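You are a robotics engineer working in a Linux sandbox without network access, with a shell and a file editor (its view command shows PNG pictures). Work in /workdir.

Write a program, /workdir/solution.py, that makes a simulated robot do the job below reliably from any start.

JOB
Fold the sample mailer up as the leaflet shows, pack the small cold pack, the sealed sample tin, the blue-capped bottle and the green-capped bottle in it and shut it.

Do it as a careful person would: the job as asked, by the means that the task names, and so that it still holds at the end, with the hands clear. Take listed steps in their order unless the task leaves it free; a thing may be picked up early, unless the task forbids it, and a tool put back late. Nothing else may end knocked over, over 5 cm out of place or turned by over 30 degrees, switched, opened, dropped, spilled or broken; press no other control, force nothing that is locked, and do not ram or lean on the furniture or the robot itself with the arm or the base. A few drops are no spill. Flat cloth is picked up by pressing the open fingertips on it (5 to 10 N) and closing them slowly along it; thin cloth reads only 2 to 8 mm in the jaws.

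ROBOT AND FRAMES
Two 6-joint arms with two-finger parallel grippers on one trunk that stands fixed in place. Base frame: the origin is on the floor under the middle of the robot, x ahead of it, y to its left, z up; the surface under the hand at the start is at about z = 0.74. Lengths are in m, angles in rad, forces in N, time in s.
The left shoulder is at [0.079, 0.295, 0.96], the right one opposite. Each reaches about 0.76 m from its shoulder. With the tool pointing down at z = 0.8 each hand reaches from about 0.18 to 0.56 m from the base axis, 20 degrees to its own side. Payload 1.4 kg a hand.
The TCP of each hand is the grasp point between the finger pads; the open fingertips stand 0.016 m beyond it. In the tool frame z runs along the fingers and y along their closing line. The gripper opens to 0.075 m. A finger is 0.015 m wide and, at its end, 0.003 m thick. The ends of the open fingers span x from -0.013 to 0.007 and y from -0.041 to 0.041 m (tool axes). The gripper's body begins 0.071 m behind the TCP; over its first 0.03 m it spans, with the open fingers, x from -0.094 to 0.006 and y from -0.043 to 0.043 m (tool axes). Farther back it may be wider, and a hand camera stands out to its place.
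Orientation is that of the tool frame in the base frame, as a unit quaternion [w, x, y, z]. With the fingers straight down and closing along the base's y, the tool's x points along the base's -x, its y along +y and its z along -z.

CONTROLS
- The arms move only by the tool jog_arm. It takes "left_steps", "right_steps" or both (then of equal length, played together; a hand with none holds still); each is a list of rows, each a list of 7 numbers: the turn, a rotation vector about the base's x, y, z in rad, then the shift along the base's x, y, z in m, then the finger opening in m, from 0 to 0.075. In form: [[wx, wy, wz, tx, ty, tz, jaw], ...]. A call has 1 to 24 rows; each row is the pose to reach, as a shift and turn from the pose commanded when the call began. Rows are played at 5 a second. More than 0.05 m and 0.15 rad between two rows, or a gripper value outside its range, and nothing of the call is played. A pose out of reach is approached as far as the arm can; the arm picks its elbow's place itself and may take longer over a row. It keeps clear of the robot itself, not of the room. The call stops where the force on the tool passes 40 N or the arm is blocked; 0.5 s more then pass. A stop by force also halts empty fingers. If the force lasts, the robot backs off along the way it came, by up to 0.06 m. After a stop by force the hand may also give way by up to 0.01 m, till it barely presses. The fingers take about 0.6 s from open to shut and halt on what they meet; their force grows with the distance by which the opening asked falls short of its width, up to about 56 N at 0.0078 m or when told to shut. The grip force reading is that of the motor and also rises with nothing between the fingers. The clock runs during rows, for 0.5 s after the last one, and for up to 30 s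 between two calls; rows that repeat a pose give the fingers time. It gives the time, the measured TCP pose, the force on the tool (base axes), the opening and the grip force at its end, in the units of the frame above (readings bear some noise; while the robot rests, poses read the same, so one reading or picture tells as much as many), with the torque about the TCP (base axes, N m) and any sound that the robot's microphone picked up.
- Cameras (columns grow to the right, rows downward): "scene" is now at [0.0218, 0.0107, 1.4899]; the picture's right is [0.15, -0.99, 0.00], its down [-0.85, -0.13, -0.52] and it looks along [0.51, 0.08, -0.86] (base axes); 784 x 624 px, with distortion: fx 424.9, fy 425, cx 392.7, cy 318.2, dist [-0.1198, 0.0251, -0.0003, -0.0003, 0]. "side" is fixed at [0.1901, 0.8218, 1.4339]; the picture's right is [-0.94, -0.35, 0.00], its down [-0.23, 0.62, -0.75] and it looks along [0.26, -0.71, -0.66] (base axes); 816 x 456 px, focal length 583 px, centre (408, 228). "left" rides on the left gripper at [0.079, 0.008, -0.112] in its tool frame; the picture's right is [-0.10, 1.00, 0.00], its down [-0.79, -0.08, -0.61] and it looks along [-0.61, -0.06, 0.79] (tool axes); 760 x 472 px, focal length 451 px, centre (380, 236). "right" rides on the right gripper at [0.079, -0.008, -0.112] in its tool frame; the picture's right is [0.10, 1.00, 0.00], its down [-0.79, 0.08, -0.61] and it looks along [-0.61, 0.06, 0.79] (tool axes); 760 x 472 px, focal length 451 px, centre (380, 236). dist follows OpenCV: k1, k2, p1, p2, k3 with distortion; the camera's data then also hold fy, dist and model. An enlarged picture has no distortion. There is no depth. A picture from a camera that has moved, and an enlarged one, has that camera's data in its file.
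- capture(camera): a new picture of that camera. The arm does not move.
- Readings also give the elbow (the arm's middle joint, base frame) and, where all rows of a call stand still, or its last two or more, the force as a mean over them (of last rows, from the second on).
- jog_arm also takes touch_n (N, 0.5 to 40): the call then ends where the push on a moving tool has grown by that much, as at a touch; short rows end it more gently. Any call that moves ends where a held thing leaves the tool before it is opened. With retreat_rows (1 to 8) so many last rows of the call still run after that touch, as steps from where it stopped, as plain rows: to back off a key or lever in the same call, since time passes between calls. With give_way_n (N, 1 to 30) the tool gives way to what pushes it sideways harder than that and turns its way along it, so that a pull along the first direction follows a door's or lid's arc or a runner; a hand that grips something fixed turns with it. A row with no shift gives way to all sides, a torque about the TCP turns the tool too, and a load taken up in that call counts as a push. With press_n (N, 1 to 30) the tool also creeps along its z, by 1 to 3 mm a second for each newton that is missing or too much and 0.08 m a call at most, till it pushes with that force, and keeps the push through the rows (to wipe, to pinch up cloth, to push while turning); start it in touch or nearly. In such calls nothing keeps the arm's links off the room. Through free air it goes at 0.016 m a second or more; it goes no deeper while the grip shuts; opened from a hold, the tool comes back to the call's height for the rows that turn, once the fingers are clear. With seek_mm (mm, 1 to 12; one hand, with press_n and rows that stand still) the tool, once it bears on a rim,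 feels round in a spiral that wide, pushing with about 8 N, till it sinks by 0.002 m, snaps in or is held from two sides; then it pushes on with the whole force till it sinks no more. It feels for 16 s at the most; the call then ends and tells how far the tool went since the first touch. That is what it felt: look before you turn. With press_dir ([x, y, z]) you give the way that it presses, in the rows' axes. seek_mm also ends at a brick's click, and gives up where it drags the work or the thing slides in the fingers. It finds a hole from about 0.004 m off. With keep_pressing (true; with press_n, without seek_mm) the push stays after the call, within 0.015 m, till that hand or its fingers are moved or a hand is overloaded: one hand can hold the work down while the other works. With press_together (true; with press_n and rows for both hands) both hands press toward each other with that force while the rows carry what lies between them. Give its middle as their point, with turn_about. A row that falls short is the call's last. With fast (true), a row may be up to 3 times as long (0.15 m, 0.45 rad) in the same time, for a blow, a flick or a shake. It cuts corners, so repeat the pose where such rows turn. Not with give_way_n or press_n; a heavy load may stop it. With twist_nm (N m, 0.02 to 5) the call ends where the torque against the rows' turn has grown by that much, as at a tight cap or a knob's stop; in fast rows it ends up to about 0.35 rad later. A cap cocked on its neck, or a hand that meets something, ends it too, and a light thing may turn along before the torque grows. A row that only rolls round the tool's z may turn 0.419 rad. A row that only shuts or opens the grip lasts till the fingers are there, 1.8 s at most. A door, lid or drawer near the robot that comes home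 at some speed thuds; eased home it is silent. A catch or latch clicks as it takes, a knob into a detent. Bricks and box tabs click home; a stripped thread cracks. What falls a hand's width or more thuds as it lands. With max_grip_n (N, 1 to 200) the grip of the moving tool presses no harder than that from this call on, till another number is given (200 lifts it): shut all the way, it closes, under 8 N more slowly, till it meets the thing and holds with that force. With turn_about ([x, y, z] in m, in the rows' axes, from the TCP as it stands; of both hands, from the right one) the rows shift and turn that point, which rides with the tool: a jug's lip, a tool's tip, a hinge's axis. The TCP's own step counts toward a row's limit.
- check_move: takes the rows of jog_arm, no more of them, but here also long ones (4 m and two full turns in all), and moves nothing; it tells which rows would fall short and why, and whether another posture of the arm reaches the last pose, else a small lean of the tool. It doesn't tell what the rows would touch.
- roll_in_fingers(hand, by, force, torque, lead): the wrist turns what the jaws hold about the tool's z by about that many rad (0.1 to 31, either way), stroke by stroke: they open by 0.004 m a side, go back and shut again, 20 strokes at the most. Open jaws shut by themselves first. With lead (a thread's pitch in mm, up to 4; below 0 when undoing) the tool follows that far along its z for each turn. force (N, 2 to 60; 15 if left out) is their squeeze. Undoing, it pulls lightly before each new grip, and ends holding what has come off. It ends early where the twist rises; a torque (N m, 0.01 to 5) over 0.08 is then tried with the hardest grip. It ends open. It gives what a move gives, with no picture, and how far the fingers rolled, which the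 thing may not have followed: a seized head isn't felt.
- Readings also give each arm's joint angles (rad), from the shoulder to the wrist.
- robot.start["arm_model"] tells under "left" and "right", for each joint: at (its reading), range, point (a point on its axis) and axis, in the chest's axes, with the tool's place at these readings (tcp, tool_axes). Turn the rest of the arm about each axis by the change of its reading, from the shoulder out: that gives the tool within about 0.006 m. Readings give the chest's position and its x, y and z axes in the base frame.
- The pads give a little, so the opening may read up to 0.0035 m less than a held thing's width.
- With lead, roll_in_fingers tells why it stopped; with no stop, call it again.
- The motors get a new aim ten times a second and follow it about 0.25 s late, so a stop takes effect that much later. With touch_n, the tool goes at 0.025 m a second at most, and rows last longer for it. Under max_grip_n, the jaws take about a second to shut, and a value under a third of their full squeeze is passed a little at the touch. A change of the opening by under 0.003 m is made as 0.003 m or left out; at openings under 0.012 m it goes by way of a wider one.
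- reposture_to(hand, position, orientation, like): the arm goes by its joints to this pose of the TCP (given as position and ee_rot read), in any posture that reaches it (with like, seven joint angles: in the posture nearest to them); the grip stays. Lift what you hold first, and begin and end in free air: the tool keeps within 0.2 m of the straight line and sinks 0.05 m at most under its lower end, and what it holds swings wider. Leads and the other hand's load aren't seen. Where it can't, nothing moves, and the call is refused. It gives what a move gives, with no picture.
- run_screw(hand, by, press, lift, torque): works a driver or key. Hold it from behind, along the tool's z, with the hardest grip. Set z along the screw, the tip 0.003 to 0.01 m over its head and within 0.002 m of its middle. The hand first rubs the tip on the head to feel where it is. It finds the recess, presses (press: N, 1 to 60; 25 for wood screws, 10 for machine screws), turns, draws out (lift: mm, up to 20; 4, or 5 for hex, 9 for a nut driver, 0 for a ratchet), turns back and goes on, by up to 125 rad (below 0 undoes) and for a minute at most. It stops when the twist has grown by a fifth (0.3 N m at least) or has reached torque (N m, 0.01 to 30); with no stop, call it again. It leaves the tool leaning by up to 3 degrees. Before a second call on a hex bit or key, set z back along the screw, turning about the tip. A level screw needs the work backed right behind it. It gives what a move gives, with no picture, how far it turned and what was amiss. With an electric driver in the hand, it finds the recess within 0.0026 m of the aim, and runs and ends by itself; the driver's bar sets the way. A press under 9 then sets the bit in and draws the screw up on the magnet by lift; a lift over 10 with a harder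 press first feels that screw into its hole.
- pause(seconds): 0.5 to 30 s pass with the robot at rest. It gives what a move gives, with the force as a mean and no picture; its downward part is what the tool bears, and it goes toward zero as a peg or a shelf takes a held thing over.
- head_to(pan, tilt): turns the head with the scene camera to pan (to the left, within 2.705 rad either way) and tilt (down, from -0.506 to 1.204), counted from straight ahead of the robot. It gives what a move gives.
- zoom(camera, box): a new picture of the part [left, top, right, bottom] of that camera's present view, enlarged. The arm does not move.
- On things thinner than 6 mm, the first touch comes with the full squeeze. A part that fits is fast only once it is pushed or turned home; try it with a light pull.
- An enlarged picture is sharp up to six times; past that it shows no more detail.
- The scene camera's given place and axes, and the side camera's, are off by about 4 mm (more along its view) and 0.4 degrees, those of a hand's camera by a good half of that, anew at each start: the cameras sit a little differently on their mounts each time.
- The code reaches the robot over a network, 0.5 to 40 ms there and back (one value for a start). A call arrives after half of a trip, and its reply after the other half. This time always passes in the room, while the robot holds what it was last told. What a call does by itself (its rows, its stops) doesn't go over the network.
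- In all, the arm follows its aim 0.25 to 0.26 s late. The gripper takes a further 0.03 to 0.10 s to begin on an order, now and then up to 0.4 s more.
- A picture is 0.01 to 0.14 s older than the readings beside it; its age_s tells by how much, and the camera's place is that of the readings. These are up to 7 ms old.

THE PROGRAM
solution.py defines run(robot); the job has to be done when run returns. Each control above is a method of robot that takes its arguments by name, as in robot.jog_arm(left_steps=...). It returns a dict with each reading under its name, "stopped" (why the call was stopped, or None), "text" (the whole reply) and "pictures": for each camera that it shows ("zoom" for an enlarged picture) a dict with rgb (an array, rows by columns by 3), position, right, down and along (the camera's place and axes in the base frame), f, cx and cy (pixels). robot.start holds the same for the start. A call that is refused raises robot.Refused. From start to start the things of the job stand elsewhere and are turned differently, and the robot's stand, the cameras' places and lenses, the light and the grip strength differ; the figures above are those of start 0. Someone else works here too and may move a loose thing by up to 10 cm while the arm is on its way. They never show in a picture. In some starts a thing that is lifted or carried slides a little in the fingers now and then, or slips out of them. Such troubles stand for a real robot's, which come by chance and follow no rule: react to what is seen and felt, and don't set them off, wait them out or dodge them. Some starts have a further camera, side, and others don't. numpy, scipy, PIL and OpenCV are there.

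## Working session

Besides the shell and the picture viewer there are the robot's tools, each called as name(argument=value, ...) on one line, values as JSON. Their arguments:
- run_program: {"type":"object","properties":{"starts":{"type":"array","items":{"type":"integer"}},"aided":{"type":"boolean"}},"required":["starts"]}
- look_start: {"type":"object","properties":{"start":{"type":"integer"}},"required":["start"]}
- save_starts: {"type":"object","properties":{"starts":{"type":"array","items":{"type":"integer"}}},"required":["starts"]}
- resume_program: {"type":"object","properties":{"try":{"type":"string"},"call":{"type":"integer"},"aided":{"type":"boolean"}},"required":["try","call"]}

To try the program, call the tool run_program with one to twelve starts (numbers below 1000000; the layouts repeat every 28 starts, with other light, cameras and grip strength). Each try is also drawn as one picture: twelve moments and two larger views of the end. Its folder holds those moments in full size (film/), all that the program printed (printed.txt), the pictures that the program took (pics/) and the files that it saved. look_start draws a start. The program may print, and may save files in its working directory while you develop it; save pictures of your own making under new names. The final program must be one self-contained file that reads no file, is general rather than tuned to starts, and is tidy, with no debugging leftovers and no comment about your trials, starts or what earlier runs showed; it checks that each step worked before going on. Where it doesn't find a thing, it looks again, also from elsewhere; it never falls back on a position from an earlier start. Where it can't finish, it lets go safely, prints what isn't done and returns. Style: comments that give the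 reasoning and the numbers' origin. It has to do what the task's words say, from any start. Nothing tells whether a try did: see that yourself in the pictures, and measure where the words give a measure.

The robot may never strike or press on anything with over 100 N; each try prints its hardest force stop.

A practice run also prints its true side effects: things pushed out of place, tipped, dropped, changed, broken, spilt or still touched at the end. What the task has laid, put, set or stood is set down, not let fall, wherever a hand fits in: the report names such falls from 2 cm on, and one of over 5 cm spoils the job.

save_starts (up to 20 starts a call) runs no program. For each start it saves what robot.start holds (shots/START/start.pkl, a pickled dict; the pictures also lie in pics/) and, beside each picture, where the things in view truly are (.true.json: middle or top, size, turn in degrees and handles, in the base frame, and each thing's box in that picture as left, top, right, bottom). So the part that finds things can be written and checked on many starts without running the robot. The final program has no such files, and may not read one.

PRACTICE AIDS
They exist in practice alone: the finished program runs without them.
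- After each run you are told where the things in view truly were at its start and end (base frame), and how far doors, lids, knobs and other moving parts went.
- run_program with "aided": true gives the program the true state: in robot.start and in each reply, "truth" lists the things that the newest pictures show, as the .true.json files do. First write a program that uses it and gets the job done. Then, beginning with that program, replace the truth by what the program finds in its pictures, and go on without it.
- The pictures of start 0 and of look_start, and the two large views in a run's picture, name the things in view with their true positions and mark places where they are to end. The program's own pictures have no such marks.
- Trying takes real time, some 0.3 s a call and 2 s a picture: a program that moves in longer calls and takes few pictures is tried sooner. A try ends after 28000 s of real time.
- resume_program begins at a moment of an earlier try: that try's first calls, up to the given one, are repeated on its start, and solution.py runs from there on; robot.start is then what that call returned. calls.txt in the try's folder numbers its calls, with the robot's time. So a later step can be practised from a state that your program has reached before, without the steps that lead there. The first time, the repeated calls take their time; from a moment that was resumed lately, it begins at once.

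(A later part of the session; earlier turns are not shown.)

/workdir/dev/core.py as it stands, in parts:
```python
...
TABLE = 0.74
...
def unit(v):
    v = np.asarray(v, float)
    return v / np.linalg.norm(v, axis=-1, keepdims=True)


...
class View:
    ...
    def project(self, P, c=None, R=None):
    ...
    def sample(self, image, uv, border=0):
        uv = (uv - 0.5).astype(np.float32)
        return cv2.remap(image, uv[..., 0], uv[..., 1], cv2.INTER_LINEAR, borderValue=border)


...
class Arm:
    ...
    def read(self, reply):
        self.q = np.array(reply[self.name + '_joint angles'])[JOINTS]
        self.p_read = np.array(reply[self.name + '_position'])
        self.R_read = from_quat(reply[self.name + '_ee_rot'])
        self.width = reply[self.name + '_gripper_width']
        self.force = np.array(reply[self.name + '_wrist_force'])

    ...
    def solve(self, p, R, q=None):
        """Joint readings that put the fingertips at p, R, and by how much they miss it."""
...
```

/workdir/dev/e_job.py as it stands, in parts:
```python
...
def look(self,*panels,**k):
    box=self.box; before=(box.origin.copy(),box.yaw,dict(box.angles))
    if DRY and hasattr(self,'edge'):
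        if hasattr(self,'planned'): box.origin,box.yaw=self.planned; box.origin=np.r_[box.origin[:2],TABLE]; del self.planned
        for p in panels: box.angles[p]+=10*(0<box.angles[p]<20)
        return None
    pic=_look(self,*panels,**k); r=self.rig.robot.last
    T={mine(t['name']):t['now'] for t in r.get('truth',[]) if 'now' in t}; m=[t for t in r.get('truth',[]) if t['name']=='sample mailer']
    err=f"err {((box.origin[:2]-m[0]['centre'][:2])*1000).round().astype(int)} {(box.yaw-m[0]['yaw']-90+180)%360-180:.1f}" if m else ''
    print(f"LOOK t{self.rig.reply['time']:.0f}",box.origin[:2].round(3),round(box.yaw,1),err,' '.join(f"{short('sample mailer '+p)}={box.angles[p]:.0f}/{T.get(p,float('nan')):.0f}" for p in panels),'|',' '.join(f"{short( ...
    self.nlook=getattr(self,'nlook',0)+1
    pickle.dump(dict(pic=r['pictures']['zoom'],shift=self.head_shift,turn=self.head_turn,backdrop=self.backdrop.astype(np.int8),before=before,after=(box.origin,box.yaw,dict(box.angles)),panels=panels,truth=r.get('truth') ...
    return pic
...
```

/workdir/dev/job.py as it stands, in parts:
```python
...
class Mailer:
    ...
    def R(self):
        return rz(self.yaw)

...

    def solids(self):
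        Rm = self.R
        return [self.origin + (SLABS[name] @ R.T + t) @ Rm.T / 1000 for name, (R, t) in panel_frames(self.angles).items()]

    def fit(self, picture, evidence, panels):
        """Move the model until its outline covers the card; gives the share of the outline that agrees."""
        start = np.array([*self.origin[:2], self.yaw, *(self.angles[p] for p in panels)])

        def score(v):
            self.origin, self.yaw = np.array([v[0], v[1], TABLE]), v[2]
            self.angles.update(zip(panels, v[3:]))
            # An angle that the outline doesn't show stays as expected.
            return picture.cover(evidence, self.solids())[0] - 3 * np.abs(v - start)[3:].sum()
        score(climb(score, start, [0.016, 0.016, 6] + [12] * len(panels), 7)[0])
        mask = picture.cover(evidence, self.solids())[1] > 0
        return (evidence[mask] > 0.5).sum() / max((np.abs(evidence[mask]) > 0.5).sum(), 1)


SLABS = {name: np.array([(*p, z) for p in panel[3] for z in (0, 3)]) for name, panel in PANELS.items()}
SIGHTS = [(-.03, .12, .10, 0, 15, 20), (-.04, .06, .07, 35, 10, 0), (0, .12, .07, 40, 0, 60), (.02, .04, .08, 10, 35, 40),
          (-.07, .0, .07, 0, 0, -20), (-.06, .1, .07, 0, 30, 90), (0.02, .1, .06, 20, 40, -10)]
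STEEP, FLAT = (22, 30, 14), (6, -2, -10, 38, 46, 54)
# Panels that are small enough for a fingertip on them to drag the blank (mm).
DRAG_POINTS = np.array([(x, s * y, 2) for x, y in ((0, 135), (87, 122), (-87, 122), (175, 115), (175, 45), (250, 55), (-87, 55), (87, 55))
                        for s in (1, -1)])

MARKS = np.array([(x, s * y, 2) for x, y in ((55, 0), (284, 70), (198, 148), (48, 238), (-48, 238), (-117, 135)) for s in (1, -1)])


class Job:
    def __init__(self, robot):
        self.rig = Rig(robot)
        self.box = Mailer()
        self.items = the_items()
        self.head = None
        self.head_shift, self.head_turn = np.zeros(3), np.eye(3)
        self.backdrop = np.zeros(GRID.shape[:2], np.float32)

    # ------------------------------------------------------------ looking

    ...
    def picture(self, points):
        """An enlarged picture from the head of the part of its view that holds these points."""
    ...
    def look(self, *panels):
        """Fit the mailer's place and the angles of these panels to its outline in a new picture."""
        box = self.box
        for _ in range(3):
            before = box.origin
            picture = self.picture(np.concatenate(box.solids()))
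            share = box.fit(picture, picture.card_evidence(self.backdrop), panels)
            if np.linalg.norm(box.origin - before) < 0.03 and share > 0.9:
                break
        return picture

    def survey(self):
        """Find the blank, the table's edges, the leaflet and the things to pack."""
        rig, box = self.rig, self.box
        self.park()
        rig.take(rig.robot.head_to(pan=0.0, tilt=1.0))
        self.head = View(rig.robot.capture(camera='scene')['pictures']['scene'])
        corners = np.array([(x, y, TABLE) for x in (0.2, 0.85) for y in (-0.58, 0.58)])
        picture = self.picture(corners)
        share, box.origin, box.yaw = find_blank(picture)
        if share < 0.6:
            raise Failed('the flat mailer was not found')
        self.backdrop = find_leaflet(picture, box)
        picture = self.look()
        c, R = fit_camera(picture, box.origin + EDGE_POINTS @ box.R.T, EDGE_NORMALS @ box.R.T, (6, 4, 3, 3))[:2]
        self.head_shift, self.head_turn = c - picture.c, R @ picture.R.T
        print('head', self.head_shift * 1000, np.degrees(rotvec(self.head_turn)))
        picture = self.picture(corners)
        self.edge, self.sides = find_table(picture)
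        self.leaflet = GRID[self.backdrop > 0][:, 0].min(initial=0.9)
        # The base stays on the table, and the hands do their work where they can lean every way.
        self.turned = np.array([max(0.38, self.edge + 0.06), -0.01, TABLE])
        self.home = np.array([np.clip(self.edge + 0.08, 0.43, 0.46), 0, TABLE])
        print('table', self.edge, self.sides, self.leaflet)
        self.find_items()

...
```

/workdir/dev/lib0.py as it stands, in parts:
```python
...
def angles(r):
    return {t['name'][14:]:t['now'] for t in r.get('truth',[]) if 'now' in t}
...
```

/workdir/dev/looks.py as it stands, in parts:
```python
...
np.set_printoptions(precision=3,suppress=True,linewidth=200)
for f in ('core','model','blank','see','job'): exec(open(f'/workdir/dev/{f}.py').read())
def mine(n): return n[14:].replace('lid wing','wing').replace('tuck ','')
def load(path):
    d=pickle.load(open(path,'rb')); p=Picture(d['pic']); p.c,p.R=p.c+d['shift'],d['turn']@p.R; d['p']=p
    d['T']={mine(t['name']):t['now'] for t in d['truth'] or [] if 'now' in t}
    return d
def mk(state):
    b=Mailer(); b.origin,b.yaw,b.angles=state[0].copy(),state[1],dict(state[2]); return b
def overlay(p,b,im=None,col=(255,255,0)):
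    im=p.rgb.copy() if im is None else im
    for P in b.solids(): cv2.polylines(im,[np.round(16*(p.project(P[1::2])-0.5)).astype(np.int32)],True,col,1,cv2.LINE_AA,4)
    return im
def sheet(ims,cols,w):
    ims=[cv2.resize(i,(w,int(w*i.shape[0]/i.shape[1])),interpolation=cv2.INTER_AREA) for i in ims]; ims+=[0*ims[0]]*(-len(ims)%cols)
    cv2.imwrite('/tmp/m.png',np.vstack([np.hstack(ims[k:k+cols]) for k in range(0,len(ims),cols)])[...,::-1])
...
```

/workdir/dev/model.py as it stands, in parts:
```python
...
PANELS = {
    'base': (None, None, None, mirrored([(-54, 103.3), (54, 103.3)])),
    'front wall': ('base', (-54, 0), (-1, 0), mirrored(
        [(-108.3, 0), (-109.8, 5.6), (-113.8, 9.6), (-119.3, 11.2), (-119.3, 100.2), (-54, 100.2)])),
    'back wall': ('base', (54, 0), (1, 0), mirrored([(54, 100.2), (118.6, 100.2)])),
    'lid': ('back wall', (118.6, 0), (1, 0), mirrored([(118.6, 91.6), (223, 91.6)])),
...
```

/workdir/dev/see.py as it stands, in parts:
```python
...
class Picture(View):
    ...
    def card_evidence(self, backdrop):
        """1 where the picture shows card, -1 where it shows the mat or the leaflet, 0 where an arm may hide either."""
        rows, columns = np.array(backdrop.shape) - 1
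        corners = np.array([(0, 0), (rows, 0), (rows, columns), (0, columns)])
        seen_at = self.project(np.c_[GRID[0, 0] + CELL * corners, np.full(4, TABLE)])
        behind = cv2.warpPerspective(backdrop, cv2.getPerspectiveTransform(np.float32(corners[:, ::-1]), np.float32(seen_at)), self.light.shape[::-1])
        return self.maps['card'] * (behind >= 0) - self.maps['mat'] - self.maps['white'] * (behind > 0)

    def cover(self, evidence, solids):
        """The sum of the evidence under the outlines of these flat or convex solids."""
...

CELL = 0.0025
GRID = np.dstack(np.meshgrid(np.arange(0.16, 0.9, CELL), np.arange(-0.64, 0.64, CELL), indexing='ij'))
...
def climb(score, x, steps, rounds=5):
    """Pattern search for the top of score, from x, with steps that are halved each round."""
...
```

View /tmp/m.png

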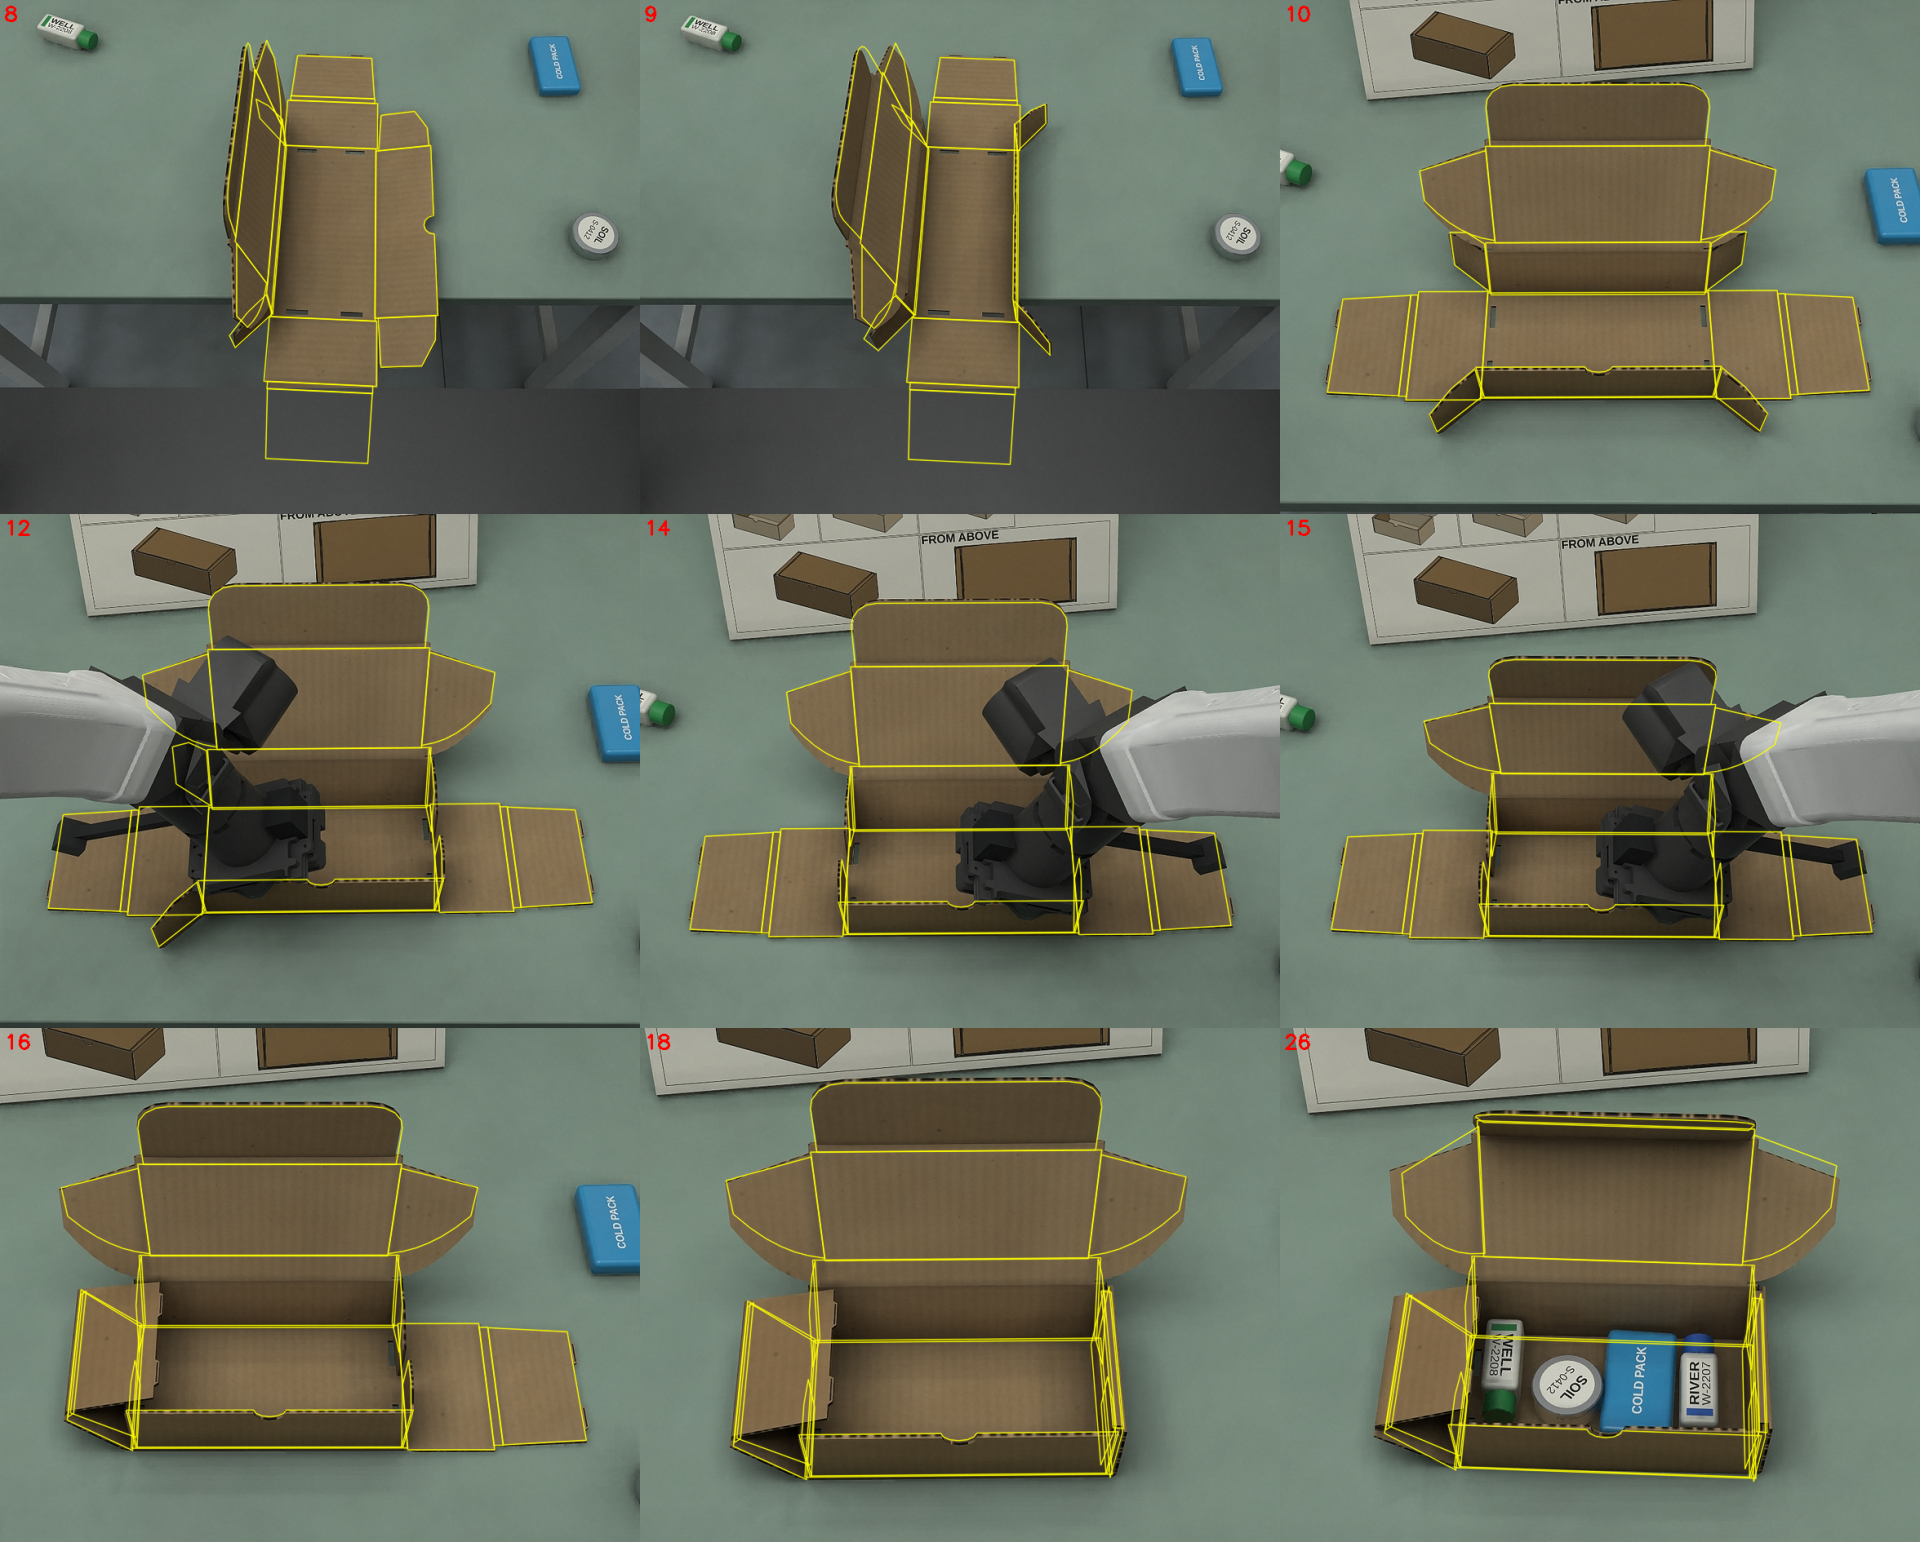

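```bash
cd /workdir; grep -A40 "roll \[" runs/061_start0/printed.txt | grep -v follow | cut -c1-170 | tail -22; echo; grep -v follow runs/059_start0/printed.txt | cut -c1-170 | tail -20; echo;  grep -v follow runs/056_start0/printed.txt | cut -c1-170 | tail -12; grep -v follow runs/058_start0/printed.txt | cut -c1-170 | tail -22
```

```text
  roll [-11.2129 -95.9101  74.3394] [ -8.     -95.4578  78.657 ] 0.0702 [-3.3 -0.9  0.3]
   truth  [0.428, -0.007, 0.742] y0.0 t0 FW=89 LBE=90 LIW=92 LOW=90 LWT=87 RBE=89 RFE=89 RIW=3 ROW=84 RWT=72
  roll [-10.2194 -88.0194  53.5713] [ -8.     -86.2789  56.1389] 0.0672 [-0.9 -1.8  1.8]
   truth  [0.429, -0.007, 0.742] y0.0 t0 FW=89 LBE=90 LIW=92 LOW=90 LWT=87 RBE=90 RFE=90 RIW=6 ROW=90 RWT=96
  roll [ -9.6235 -82.7138  42.1393] [ -8.     -81.8521  41.1777] 0.0543 [-4.3 -3.4  2.9]
   truth  [0.429, -0.007, 0.742] y0.0 t0 BW=89 FW=89 LBE=90 LIW=92 LOW=90 LWT=87 RBE=89 RFE=89 RIW=20 ROW=89 RWT=98
  roll [ -6.4929 -86.9218  31.5913] [ -8.     -84.9866  27.2322] 0.0437 [-4.7 -2.1  3.4]
   truth  [0.429, -0.007, 0.741] y0.0 t0 BW=89 FW=89 LBE=90 LIW=92 LOW=90 LWT=87 RBE=89 RFE=89 RIW=39 ROW=89 RWT=98
  roll [ -3.305  -92.0062  22.927 ] [ -8. -91.  16.] 0.0302 [-0.7 -1.6  4.2]
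   truth  [0.429, -0.007, 0.741] y0.0 t0 BW=89 FW=89 LBE=90 LIW=92 LOW=90 LWT=87 RBE=90 RFE=90 RIW=56 ROW=90 RWT=100
  squeezed [  -2.2154 -101.8091   24.2669] 0.0089 [ 2.1 -0.5  4.4]
   truth  [0.429, -0.006, 0.741] y0.0 t0 FW=89 LBE=90 LIW=92 LOW=90 LWT=87 RBE=90 RFE=90 RIW=111 RLW=-1 ROW=90 RWT=69
  reply: heard: click, click
  relaxed [  -3.3571 -101.8025   22.2764] 0.0092 [ 2.  -0.2  8.8]
   truth  [0.429, -0.006, 0.741] y0.0 t0 FW=89 LBE=90 LIW=92 LOW=90 LWT=87 RBE=90 RFE=90 RIW=100 RLW=-1 ROW=90 RWT=80
  relaxed [  -3.1747 -102.2076   22.3069] 0.0095 [-0.3 -1.   8.6]
   truth  [0.429, -0.006, 0.741] y0.0 t0 FW=89 LBE=90 LIW=92 LOW=90 LWT=87 RBE=90 RFE=90 RIW=100 RLW=-1 ROW=90 RWT=80
   truth  [0.429, -0.006, 0.742] y0.0 t0 BW=89 FW=89 LBE=90 LIW=92 LOW=90 LWT=87 RBE=90 RFE=90 RIW=99 ROW=90 RWT=80
  ridge [-16.1909 -94.7417  49.8792] [2.6 3.5 6.9] 2
   truth  [0.429, -0.006, 0.742] y0.0 t0 FW=89 LBE=90 LIW=92 LOW=90 LWT=87 RBE=90 RFE=90 RIW=99 ROW=90 RWT=80
CHECKPOINT sides time 661.5

  reply: heard: click, click
4 [-5.1 98.8 68.4] [-1.1  0.2  6.8]
   truth  [0.43, -0.005, 0.741] y0.0 t0 BW=88 FW=88 LBE=90 LFE=90 LIW=98 LOW=90 LWT=81 lid=-21 RFE=-42
8 [-5.2 99.3 69. ] [-0.2  0.2 10.3]
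   truth  [0.43, -0.005, 0.741] y0.0 t0 BW=88 FW=88 LBE=90 LFE=90 LIW=98 LOW=90 LWT=81 lid=-21 RFE=-42
14 [-6.3 99.9 68.3] [ 0.   0.1 17.9]
   truth  [0.43, -0.005, 0.741] y0.0 t0 BW=88 FW=88 LBE=90 LFE=90 LIW=98 LOW=90 LWT=81 lid=-21 RFE=-42
22 [-11.5 102.8  61.7] [ 0.2  0.7 22.8]
   truth  [0.43, -0.005, 0.741] y0.0 t0 BW=88 FW=88 LBE=90 LFE=90 LIW=93 LOW=90 LWT=87 lid=-21 RFE=-42
   truth  [0.43, -0.005, 0.742] y0.0 t0 BW=88 FW=88 LBE=90 LFE=90 LIW=93 LOW=90 LWT=88 lid=-21 RFE=-42
CHECKPOINT pressed time 517.0

  roll [-7.2177 80.7674 26.5537] [-8.     84.9866 27.2322] 0.0443 [-0.4  2.8  1.4]
   truth  [0.43, -0.006, 0.741] y-1.0 t0 BW=89 FW=88 LBE=89 LFE=89 LIW=42 LOW=89 LWT=98 RFE=-42
  roll [-5.5277 87.5678 20.435 ] [-8. 91. 16.] 0.0297 [-0.6 -0.8  2.9]
   truth  [0.43, -0.006, 0.741] y-1.0 t0 BW=89 FW=88 LBE=89 LFE=89 LIW=59 LOW=89 LWT=98 RFE=-42
  squeezed [-5.2365 92.6157 19.8616] 0.0224 [ 0.  -0.4  7.8]
   truth  [0.43, -0.006, 0.741] y-1.0 t0 BW=89 FW=88 LBE=90 LFE=90 LIW=77 LOW=90 LWT=87 RFE=-42
  squeezed [-4.6279 95.6121 20.832 ] 0.0146 [ 1.8 -0.5  4.5]
   truth  [0.43, -0.006, 0.741] y-1.0 t0 BW=89 FW=88 LBE=90 LFE=90 LIW=101 LOW=90 LWT=72 RFE=-42
  squeezed [-4.4996 98.9221 20.242 ] 0.0084 [ 2.  -1.8  2. ]
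   truth  [0.43, -0.006, 0.742] y0.0 t0 BW=87 FW=87 LBE=90 LFE=90 LIW=109 LOW=90 LWT=72 RFE=-42
   truth  [0.43, -0.005, 0.741] y0.0 t0 BW=87 FW=88 LBE=90 LFE=90 LIW=109 LOW=90 LWT=70 RFE=-42
CHECKPOINT rolled time 486.1
   truth  [0.43, -0.005, 0.741] y0.0 t0 BW=87 FW=88 LBE=90 LFE=90 LIW=109 LOW=90 LWT=70 RFE=-42
6 [-7.7 99.3 15.4] [-1.8  0.2  1.3] 0.0092
   truth  [0.43, -0.005, 0.741] y0.0 t0 BW=87 FW=88 LBE=90 LFE=90 LIW=107 LOW=90 LWT=73 RFE=-42
6 [-8.6 99.8 15.3] [-2.2  1.1  6.9] 0.0092
   truth  [0.43, -0.005, 0.741] y0.0 t0 BW=87 FW=88 LBE=90 LFE=90 LIW=107 LOW=90 LWT=73 RFE=-42
   truth  [0.43, -0.005, 0.741] y0.0 t0 BW=87 FW=88 LBE=90 LFE=90 LIW=102 LOW=90 LWT=77 RFE=-42
12 [-7.2 99.4 12.9] [-1.5 -0.1  0.7] 0.0092
   truth  [0.43, -0.005, 0.742] y0.0 t0 BW=87 FW=88 LBE=90 LFE=90 LIW=102 LOW=90 LWT=78 RFE=-42
12 [ -8.2 100.5  12.4] [-0.7 -0.1  5.4] 0.0092
   truth  [0.43, -0.005, 0.741] y0.0 t0 BW=87 FW=88 LBE=90 LFE=90 LIW=102 LOW=90 LWT=78 RFE=-42
   truth  [0.43, -0.005, 0.742] y0.0 t0 BW=87 FW=88 LBE=90 LFE=90 LIW=101 LOW=90 LWT=78 RFE=-42
   truth  [0.43, -0.005, 0.742] y0.0 t0 BW=87 FW=88 LBE=90 LFE=90 LIW=101 LOW=90 LWT=78 lid=-21 RFE=-42
CHECKPOINT seated time 504.1
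```

```bash
cd /workdir; python3 - <<'EOF'
s=open('/workdir/dev/job.py').read()
a=s.index("    def fit(self, picture"); b=s.index("\n\nSLABS")
s=s[:a]+'''    def fit(self, picture, evidence, panels):
        """Move the model until its outline is the card's; gives the share of the outline that lies on an edge."""
        start = np.array([*self.origin[:2] * 1000, self.yaw, *(self.angles[p] for p in panels)])

        def put(v, shapes):
            self.origin, self.yaw = np.array([v[0] / 1000, v[1] / 1000, TABLE]), v[2]
            self.angles.update(zip(panels, v[3:]))
            return self.solids(shapes)
        v = climb(lambda v: picture.cover(evidence, put(v, SLABS))[0] - 5 * np.abs(v - start)[3:].sum(), start, [16, 16, 6] + [12] * len(panels), 2)[0]
        prior = np.r_[0.001, 0.001, 0.001, [0.01] * len(panels)]
        for r in (30, 30, 20, 20, 12, 12, 8, 5):
            mask = picture.cover(evidence, put(v, SLABS))[1].astype(np.float32)
            ends = picture.project(np.concatenate(put(v, RIMS))).reshape(-1, 2, 2)
            uv, n = ends[:, 0], unit((ends[:, 1] - ends[:, 0]) @ [[0, 1], [-1, 0]] + 1e-9)
            s = np.arange(-r, r + 1.0)
            inside = picture.sample(mask, uv[:, None] + np.array([-1.5, 1.5])[:, None] * n[:, None])
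            n *= np.sign(inside[:, :1] - inside[:, 1:])
            # Along each normal the edge is where the evidence summed from inside is greatest.
            sums = picture.sample(evidence, uv[:, None] + s[:, None] * n[:, None]).cumsum(1)
            top = sums > sums.max(1, keepdims=True) - 0.6
            rim = np.abs(inside[:, 0] - inside[:, 1]) > 0.9
            ok = rim & (sums.max(1) > np.maximum(sums[:, 0], sums[:, -1]) + 1.5) & (top.sum(1) < 7)
            y = ((top * (s + 0.5)).sum(1) / top.sum(1))[ok]
            J = np.stack([((picture.project(np.concatenate(put(v + d, RIMS))[::2]) - uv) * n).sum(1)[ok] * 100 for d in 0.01 * np.eye(len(v))], 1)
            w = np.ones(len(y))
            for _ in range(6):
                H = J.T @ (J * w[:, None]) + np.diag(prior)
                x = np.linalg.solve(H, J.T @ (w * y) + prior * (start - v))
                w = 1 / (1 + ((y - J @ x) / (r / 3)) ** 2) ** 2
            v = v + x * min(1, 15 / np.abs(x).max(initial=1e-9))
        put(v, SLABS)
        shown = rim & (picture.sample(np.abs(evidence), uv[:, None] + np.array([-4, 4])[:, None] * n[:, None]).min(1) > 0.5)
        self.sd = np.sqrt(np.diag(np.linalg.inv(H)))
        return (np.abs(y) < 3)[shown[ok]].sum() / max(shown.sum(), 1)
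'''+s[b:]
s=s.replace('''    def solids(self):
        Rm = self.R
        return [self.origin + (SLABS[name] @ R.T + t) @ Rm.T / 1000 for name''','''    def solids(self, shapes=None):
        Rm = self.R
        return [self.origin + ((shapes or SLABS)[name] @ R.T + t) @ Rm.T / 1000 for name''')
s=s.replace("SIGHTS = [",'''

def rim(outline):
    """Pairs of points, a short way apart, every 4 mm along both faces' edges."""
    corners = np.array(outline, float)
    return np.array([(*(a + (t + dt) * unit(b - a)), z) for a, b in zip(corners, np.roll(corners, -1, 0))
                     for t in np.arange(2, np.linalg.norm(b - a), 4) for z in (0, 3) for dt in (0, 0.1)])


RIMS = {name: rim(panel[3]) for name, panel in PANELS.items()}
SIGHTS = [''',1)
open('/workdir/dev/job.py','w').write(s)
EOF
cat > dev/refit.py <<'EOF'
import sys; sys.path.insert(0,'/workdir/dev')
from looks import *
sh=lambda n: ''.join(w[0] for w in n.split()).upper() if n!='lid' else n
ims=[]; carry={}
for f in sorted(glob.glob(f'/workdir/runs/{sys.argv[1]}_*/look_*.pkl')):
    n=int(f[-6:-4]); d=load(f); b=mk(d['before']); T=d['T']
    if len(sys.argv)>2 and str(n) not in sys.argv[2:] and sys.argv[2]!='all': continue
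    # expected values as the steps would have them
    if b.angles['back wall']>40 and b.angles['lid']<60: b.angles.update({'back wall':85,'lid':-21,'flap':21 if b.angles['flap']<40 else 61})
    b.angles.update({k:v for k,v in T.items() if k not in d['panels'] and k not in ('back wall','lid','flap')})
    panels=list(dict.fromkeys(list(d['panels'])+(['back wall','lid','flap'] if b.angles['back wall']>40 else [])))
    t0=time.time(); q=b.fit(d['p'],d['p'].card_evidence(d['backdrop'].astype(np.float32)),panels)
    m=[t for t in d['truth'] or [] if t['name']=='sample mailer']
    print(n,f'{time.time()-t0:.1f}s q{q:.2f}',((b.origin[:2]-m[0]['centre'][:2])*1000).round(1) if m else '',f"{(b.yaw-m[0]['yaw']-90+180)%360-180:.1f}" if m else '',' '.join(f"{sh(p)}={b.angles[p]:.0f}/{T.get(p,float('nan')):.0f}~{s:.1f}" for p,s in zip(panels,b.sd[3:])))
    im=overlay(d['p'],b); cv2.putText(im,str(n),(5,25),0,0.8,(255,0,0),2); ims.append(im)
if len(ims)<=12: sheet(ims,3,640)
EOF
python3 dev/refit.py 067
```

```text
1 0.1s q0.86 [4. 0.] -0.4 
2 0.1s q0.86 [ 4.7 -0.2] -0.4 
3 0.1s q0.82 [4.6 0.2] -0.1 
4 0.1s q0.71 [5.2 0.4] 0.1 
5 0.1s q0.66 [5.4 0.4] 0.2 
6 0.1s q0.69 [5.8 0.6] 0.3 FW=17/nan~0.6
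7 0.1s q0.71 [6.  0.5] 0.3 F=22/26~0.9
8 0.3s q0.70 [7.3 0.5] -0.4 BW=95/nan~0.4 lid=-30/-23~0.8 F=35/20~0.4 FW=14/nan~1.0
9 0.2s q0.94 [4.5 0.4] -0.5 BW=87/nan~0.2 lid=-24/-23~0.4 F=21/20~0.4 FW=96/nan~0.4
10 0.3s q0.93 [5.2 1.1] 0.2 BW=86/nan~0.4 lid=-22/nan~0.9 F=19/nan~0.7 FW=84/nan~0.5 LFE=-43/-42~0.5 LBE=-42/nan~0.3 RFE=-42/-42~0.5 RBE=-42/nan~0.3
11 0.2s q0.94 [5.2 0.7] -0.5 FW=86/88~0.5 BW=85/86~0.5 lid=-21/-23~1.2 F=19/nan~0.9
12 0.2s q0.93 [4.5 0.4] -0.3 BW=81/81~0.4 lid=-22/-23~0.9 RBE=90/nan~0.5 RFE=86/86~10.0 F=20/nan~0.8
13 0.2s q0.93 [4.7 0.7] -0.4 FW=87/88~0.6 BW=81/81~0.5 lid=-21/-23~1.1 F=20/nan~0.9
14 0.2s q0.95 [4.8 1.7] -0.6 BW=77/77~0.4 lid=-21/-23~1.0 LBE=90/nan~0.5 LFE=86/85~10.0 F=21/nan~0.8
15 0.2s q0.97 [5.  0.8] -0.4 BW=93/92~0.3 lid=-20/-19~0.7 F=27/nan~0.6
16 0.2s q0.95 [5.3 0.7] 0.2 BW=90/nan~0.2 lid=-21/nan~0.5 LOW=51/52~0.2 F=27/nan~0.4
17 0.2s q0.94 [4.6 0.4] 0.4 FW=81/88~8.9 BW=90/89~0.3 lid=-21/-20~0.6 F=28/nan~0.5
18 0.1s q0.97 [4.4 0.9] -0.4 BW=87/nan~0.2 lid=-21/nan~0.5 ROW=89/nan~0.1 F=27/nan~0.4
19 0.1s q0.98 [4.3 0.8] -0.4 lid=-21/nan~0.5 F=27/nan~0.4 BW=89/nan~0.2
20 0.1s q0.97 [4.6 0.8] -0.3 BW=89/nan~0.2 lid=-21/nan~0.4 F=27/nan~0.4
21 0.1s q0.98 [4.6 0.7] 0.0 BW=89/nan~0.2 lid=-26/nan~0.5 F=27/nan~0.5
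22 0.1s q0.98 [4.5 1.4] 0.2 BW=89/nan~0.2 lid=-26/nan~0.5 F=27/nan~0.5
23 0.1s q0.98 [5.4 0.7] -0.2 BW=89/nan~0.2 lid=-25/nan~0.5 F=27/nan~0.5
24 0.2s q0.74 [4.2 0.4] -0.0 FW=113/88~6.0 BW=88/88~0.3 lid=-24/-24~0.7 F=27/nan~0.5
25 0.3s q0.72 [4.4 1.1] 0.2 lid=-37/-37~0.6 F=58/nan~0.5 BW=88/88~0.2
26 0.2s q0.97 [5.1 0.8] -0.6 lid=-29/nan~0.6 F=59/nan~0.5 LW=2/nan~0.8 BW=89/nan~0.2
27 0.1s q0.96 [4.1 0.6] -0.3 FW=103/88~6.5 BW=88/88~0.3 lid=-29/-27~0.7 F=60/nan~0.6
28 0.2s q0.98 [3.7 1. ] -0.3 lid=-17/nan~0.5 F=57/nan~0.2 LW=2/0~0.5 RW=11/9~0.5 BW=91/nan~0.2
29 0.2s q0.25 [117.  -57.3] -0.5 lid=104/nan~8.0 BW=90/nan~1.4 F=90/nan~10.0
```

```bash
cd /workdir; cat > /tmp/t4.py <<'EOF'
import sys; sys.path.insert(0,'/workdir/dev')
from looks import *
ims=[]
for n in (5,8,24):
    d=load(f'/workdir/runs/067_start0/look_{n:02d}.pkl'); e=d['p'].card_evidence(d['backdrop'].astype(np.float32))
    ims.append(np.dstack([(127+127*e.clip(-1,1)).astype(np.uint8)]*3))
sheet(ims,3,640)
EOF
python3 /tmp/t4.py
```

```text
(no output)
```

View /tmp/m.png

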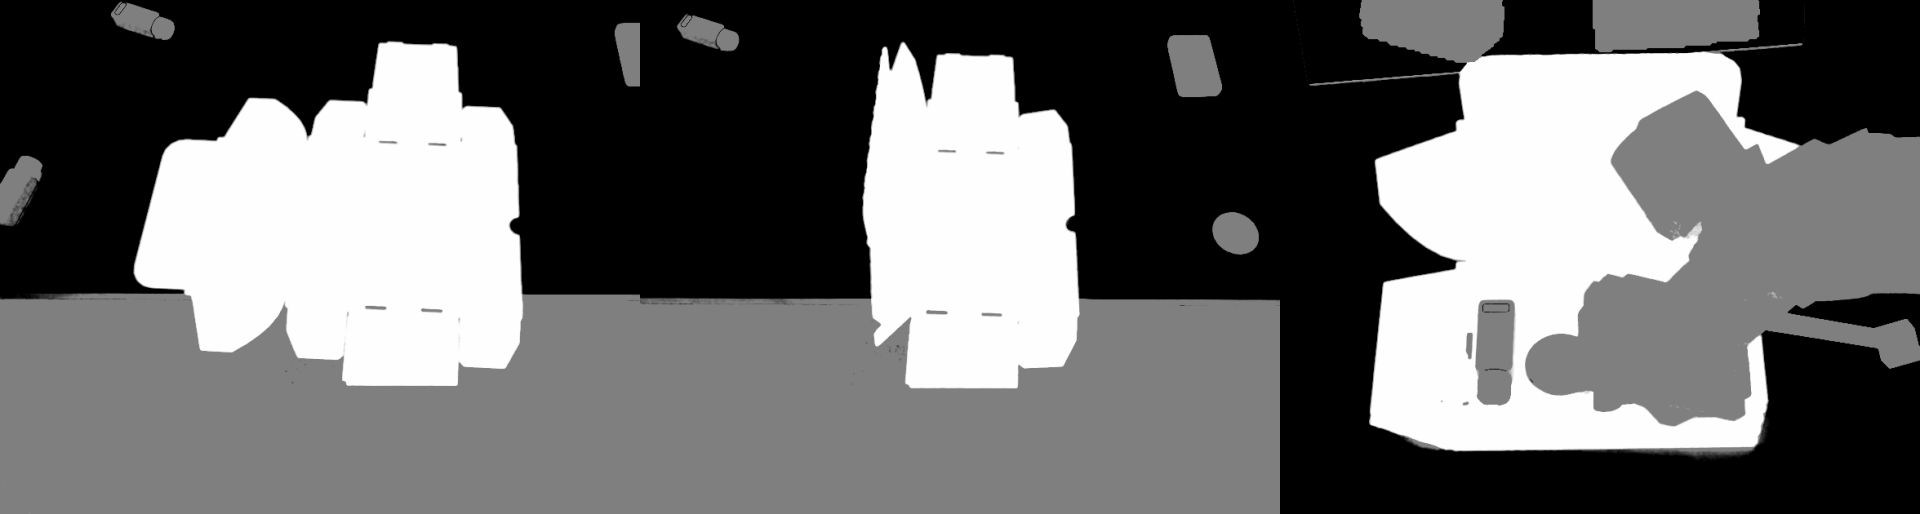

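```bash
cd /workdir; python3 - <<'EOF'
s=open('/workdir/dev/see.py').read()
s=s.replace("self.light.shape[::-1])\n","self.light.shape[::-1],\n                                     flags=cv2.INTER_NEAREST)\n")
s=s.replace("return self.maps['card'] * (behind >= 0) - self.maps['mat'] - self.maps['white'] * (behind > 0)","""card = self.maps['card']
        return np.where(behind == FLOOR, 2 * card - 1, card * (behind != BROWN) - self.maps['mat'] - self.maps['white'] * (behind == PAPER))""")
s=s.replace("CELL = 0.0025","PAPER, BROWN, FLOOR = 1, -1, 2\nCELL = 0.0025")
open('/workdir/dev/see.py','w').write(s)
s=open('/workdir/dev/job.py').read()
s=s.replace("GRID[self.backdrop > 0][:, 0].min(initial=0.9)","GRID[self.backdrop == PAPER][:, 0].min(initial=0.9)\n        self.backdrop[(GRID[..., 0] > 0.205) & (GRID[..., 0] < self.edge + 0.005)] = FLOOR")
s=s.replace('''        put(v, SLABS)
        shown''','''        # An angle that the outline hardly shows stays as expected.
        self.sd = np.sqrt(np.diag(np.linalg.inv(H)))
        put(np.where(self.sd < 2.5, v, start), SLABS)
        shown''').replace("        self.sd = np.sqrt(np.diag(np.linalg.inv(H)))\n        return","        return")
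s=s.replace("share > 0.9:","share > 0.6:\n                break\n        self.share = share\n        if False:").replace("        if False:\n                break\n","")
open('/workdir/dev/job.py','w').write(s)
s=open('/workdir/dev/refit.py').read()
s=s.replace("    t0=time","    if sys.argv[1]=='067': d['backdrop'][(GRID[...,0]>0.205)&(GRID[...,0]<0.29)]=2\n    t0=time")
open('/workdir/dev/refit.py','w').write(s)
EOF
sed -n '/def look/,/def survey/p' dev/job.py; python3 dev/refit.py 067 3 4 5 6 7 8 9 10 29
```

```text
    def look(self, *panels):
        """Fit the mailer's place and the angles of these panels to its outline in a new picture."""
        box = self.box
        for _ in range(3):
            before = box.origin
            picture = self.picture(np.concatenate(box.solids()))
            share = box.fit(picture, picture.card_evidence(self.backdrop), panels)
            if np.linalg.norm(box.origin - before) < 0.03 and share > 0.6:
                break
        self.share = share
        return picture

    def survey(self):
3 0.1s q0.83 [4.1 1. ] -0.2 
4 0.2s q0.79 [4.4 0.8] 0.1 
5 0.1s q0.72 [3.9 0.6] -0.0 
6 0.1s q0.76 [4.1 0.9] 0.0 FW=17/nan~0.6
7 0.1s q0.76 [4.5 0.7] 0.1 F=24/26~0.8
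8 0.2s q0.83 [4.5 0.4] -0.4 BW=93/nan~0.3 lid=-22/-23~0.5 F=20/20~0.4 FW=17/nan~0.7
9 0.2s q0.96 [4.  0.6] -0.6 BW=87/nan~0.2 lid=-23/-23~0.4 F=21/20~0.3 FW=97/nan~0.3
10 0.3s q0.93 [5.2 1.1] 0.2 BW=86/nan~0.4 lid=-22/nan~0.9 F=19/nan~0.7 FW=84/nan~0.5 LFE=-43/-42~0.5 LBE=-42/nan~0.3 RFE=-42/-42~0.5 RBE=-42/nan~0.3
29 0.2s q0.25 [117.  -57.3] -0.5 lid=90/nan~8.0 BW=90/nan~1.4 F=90/nan~10.0
```

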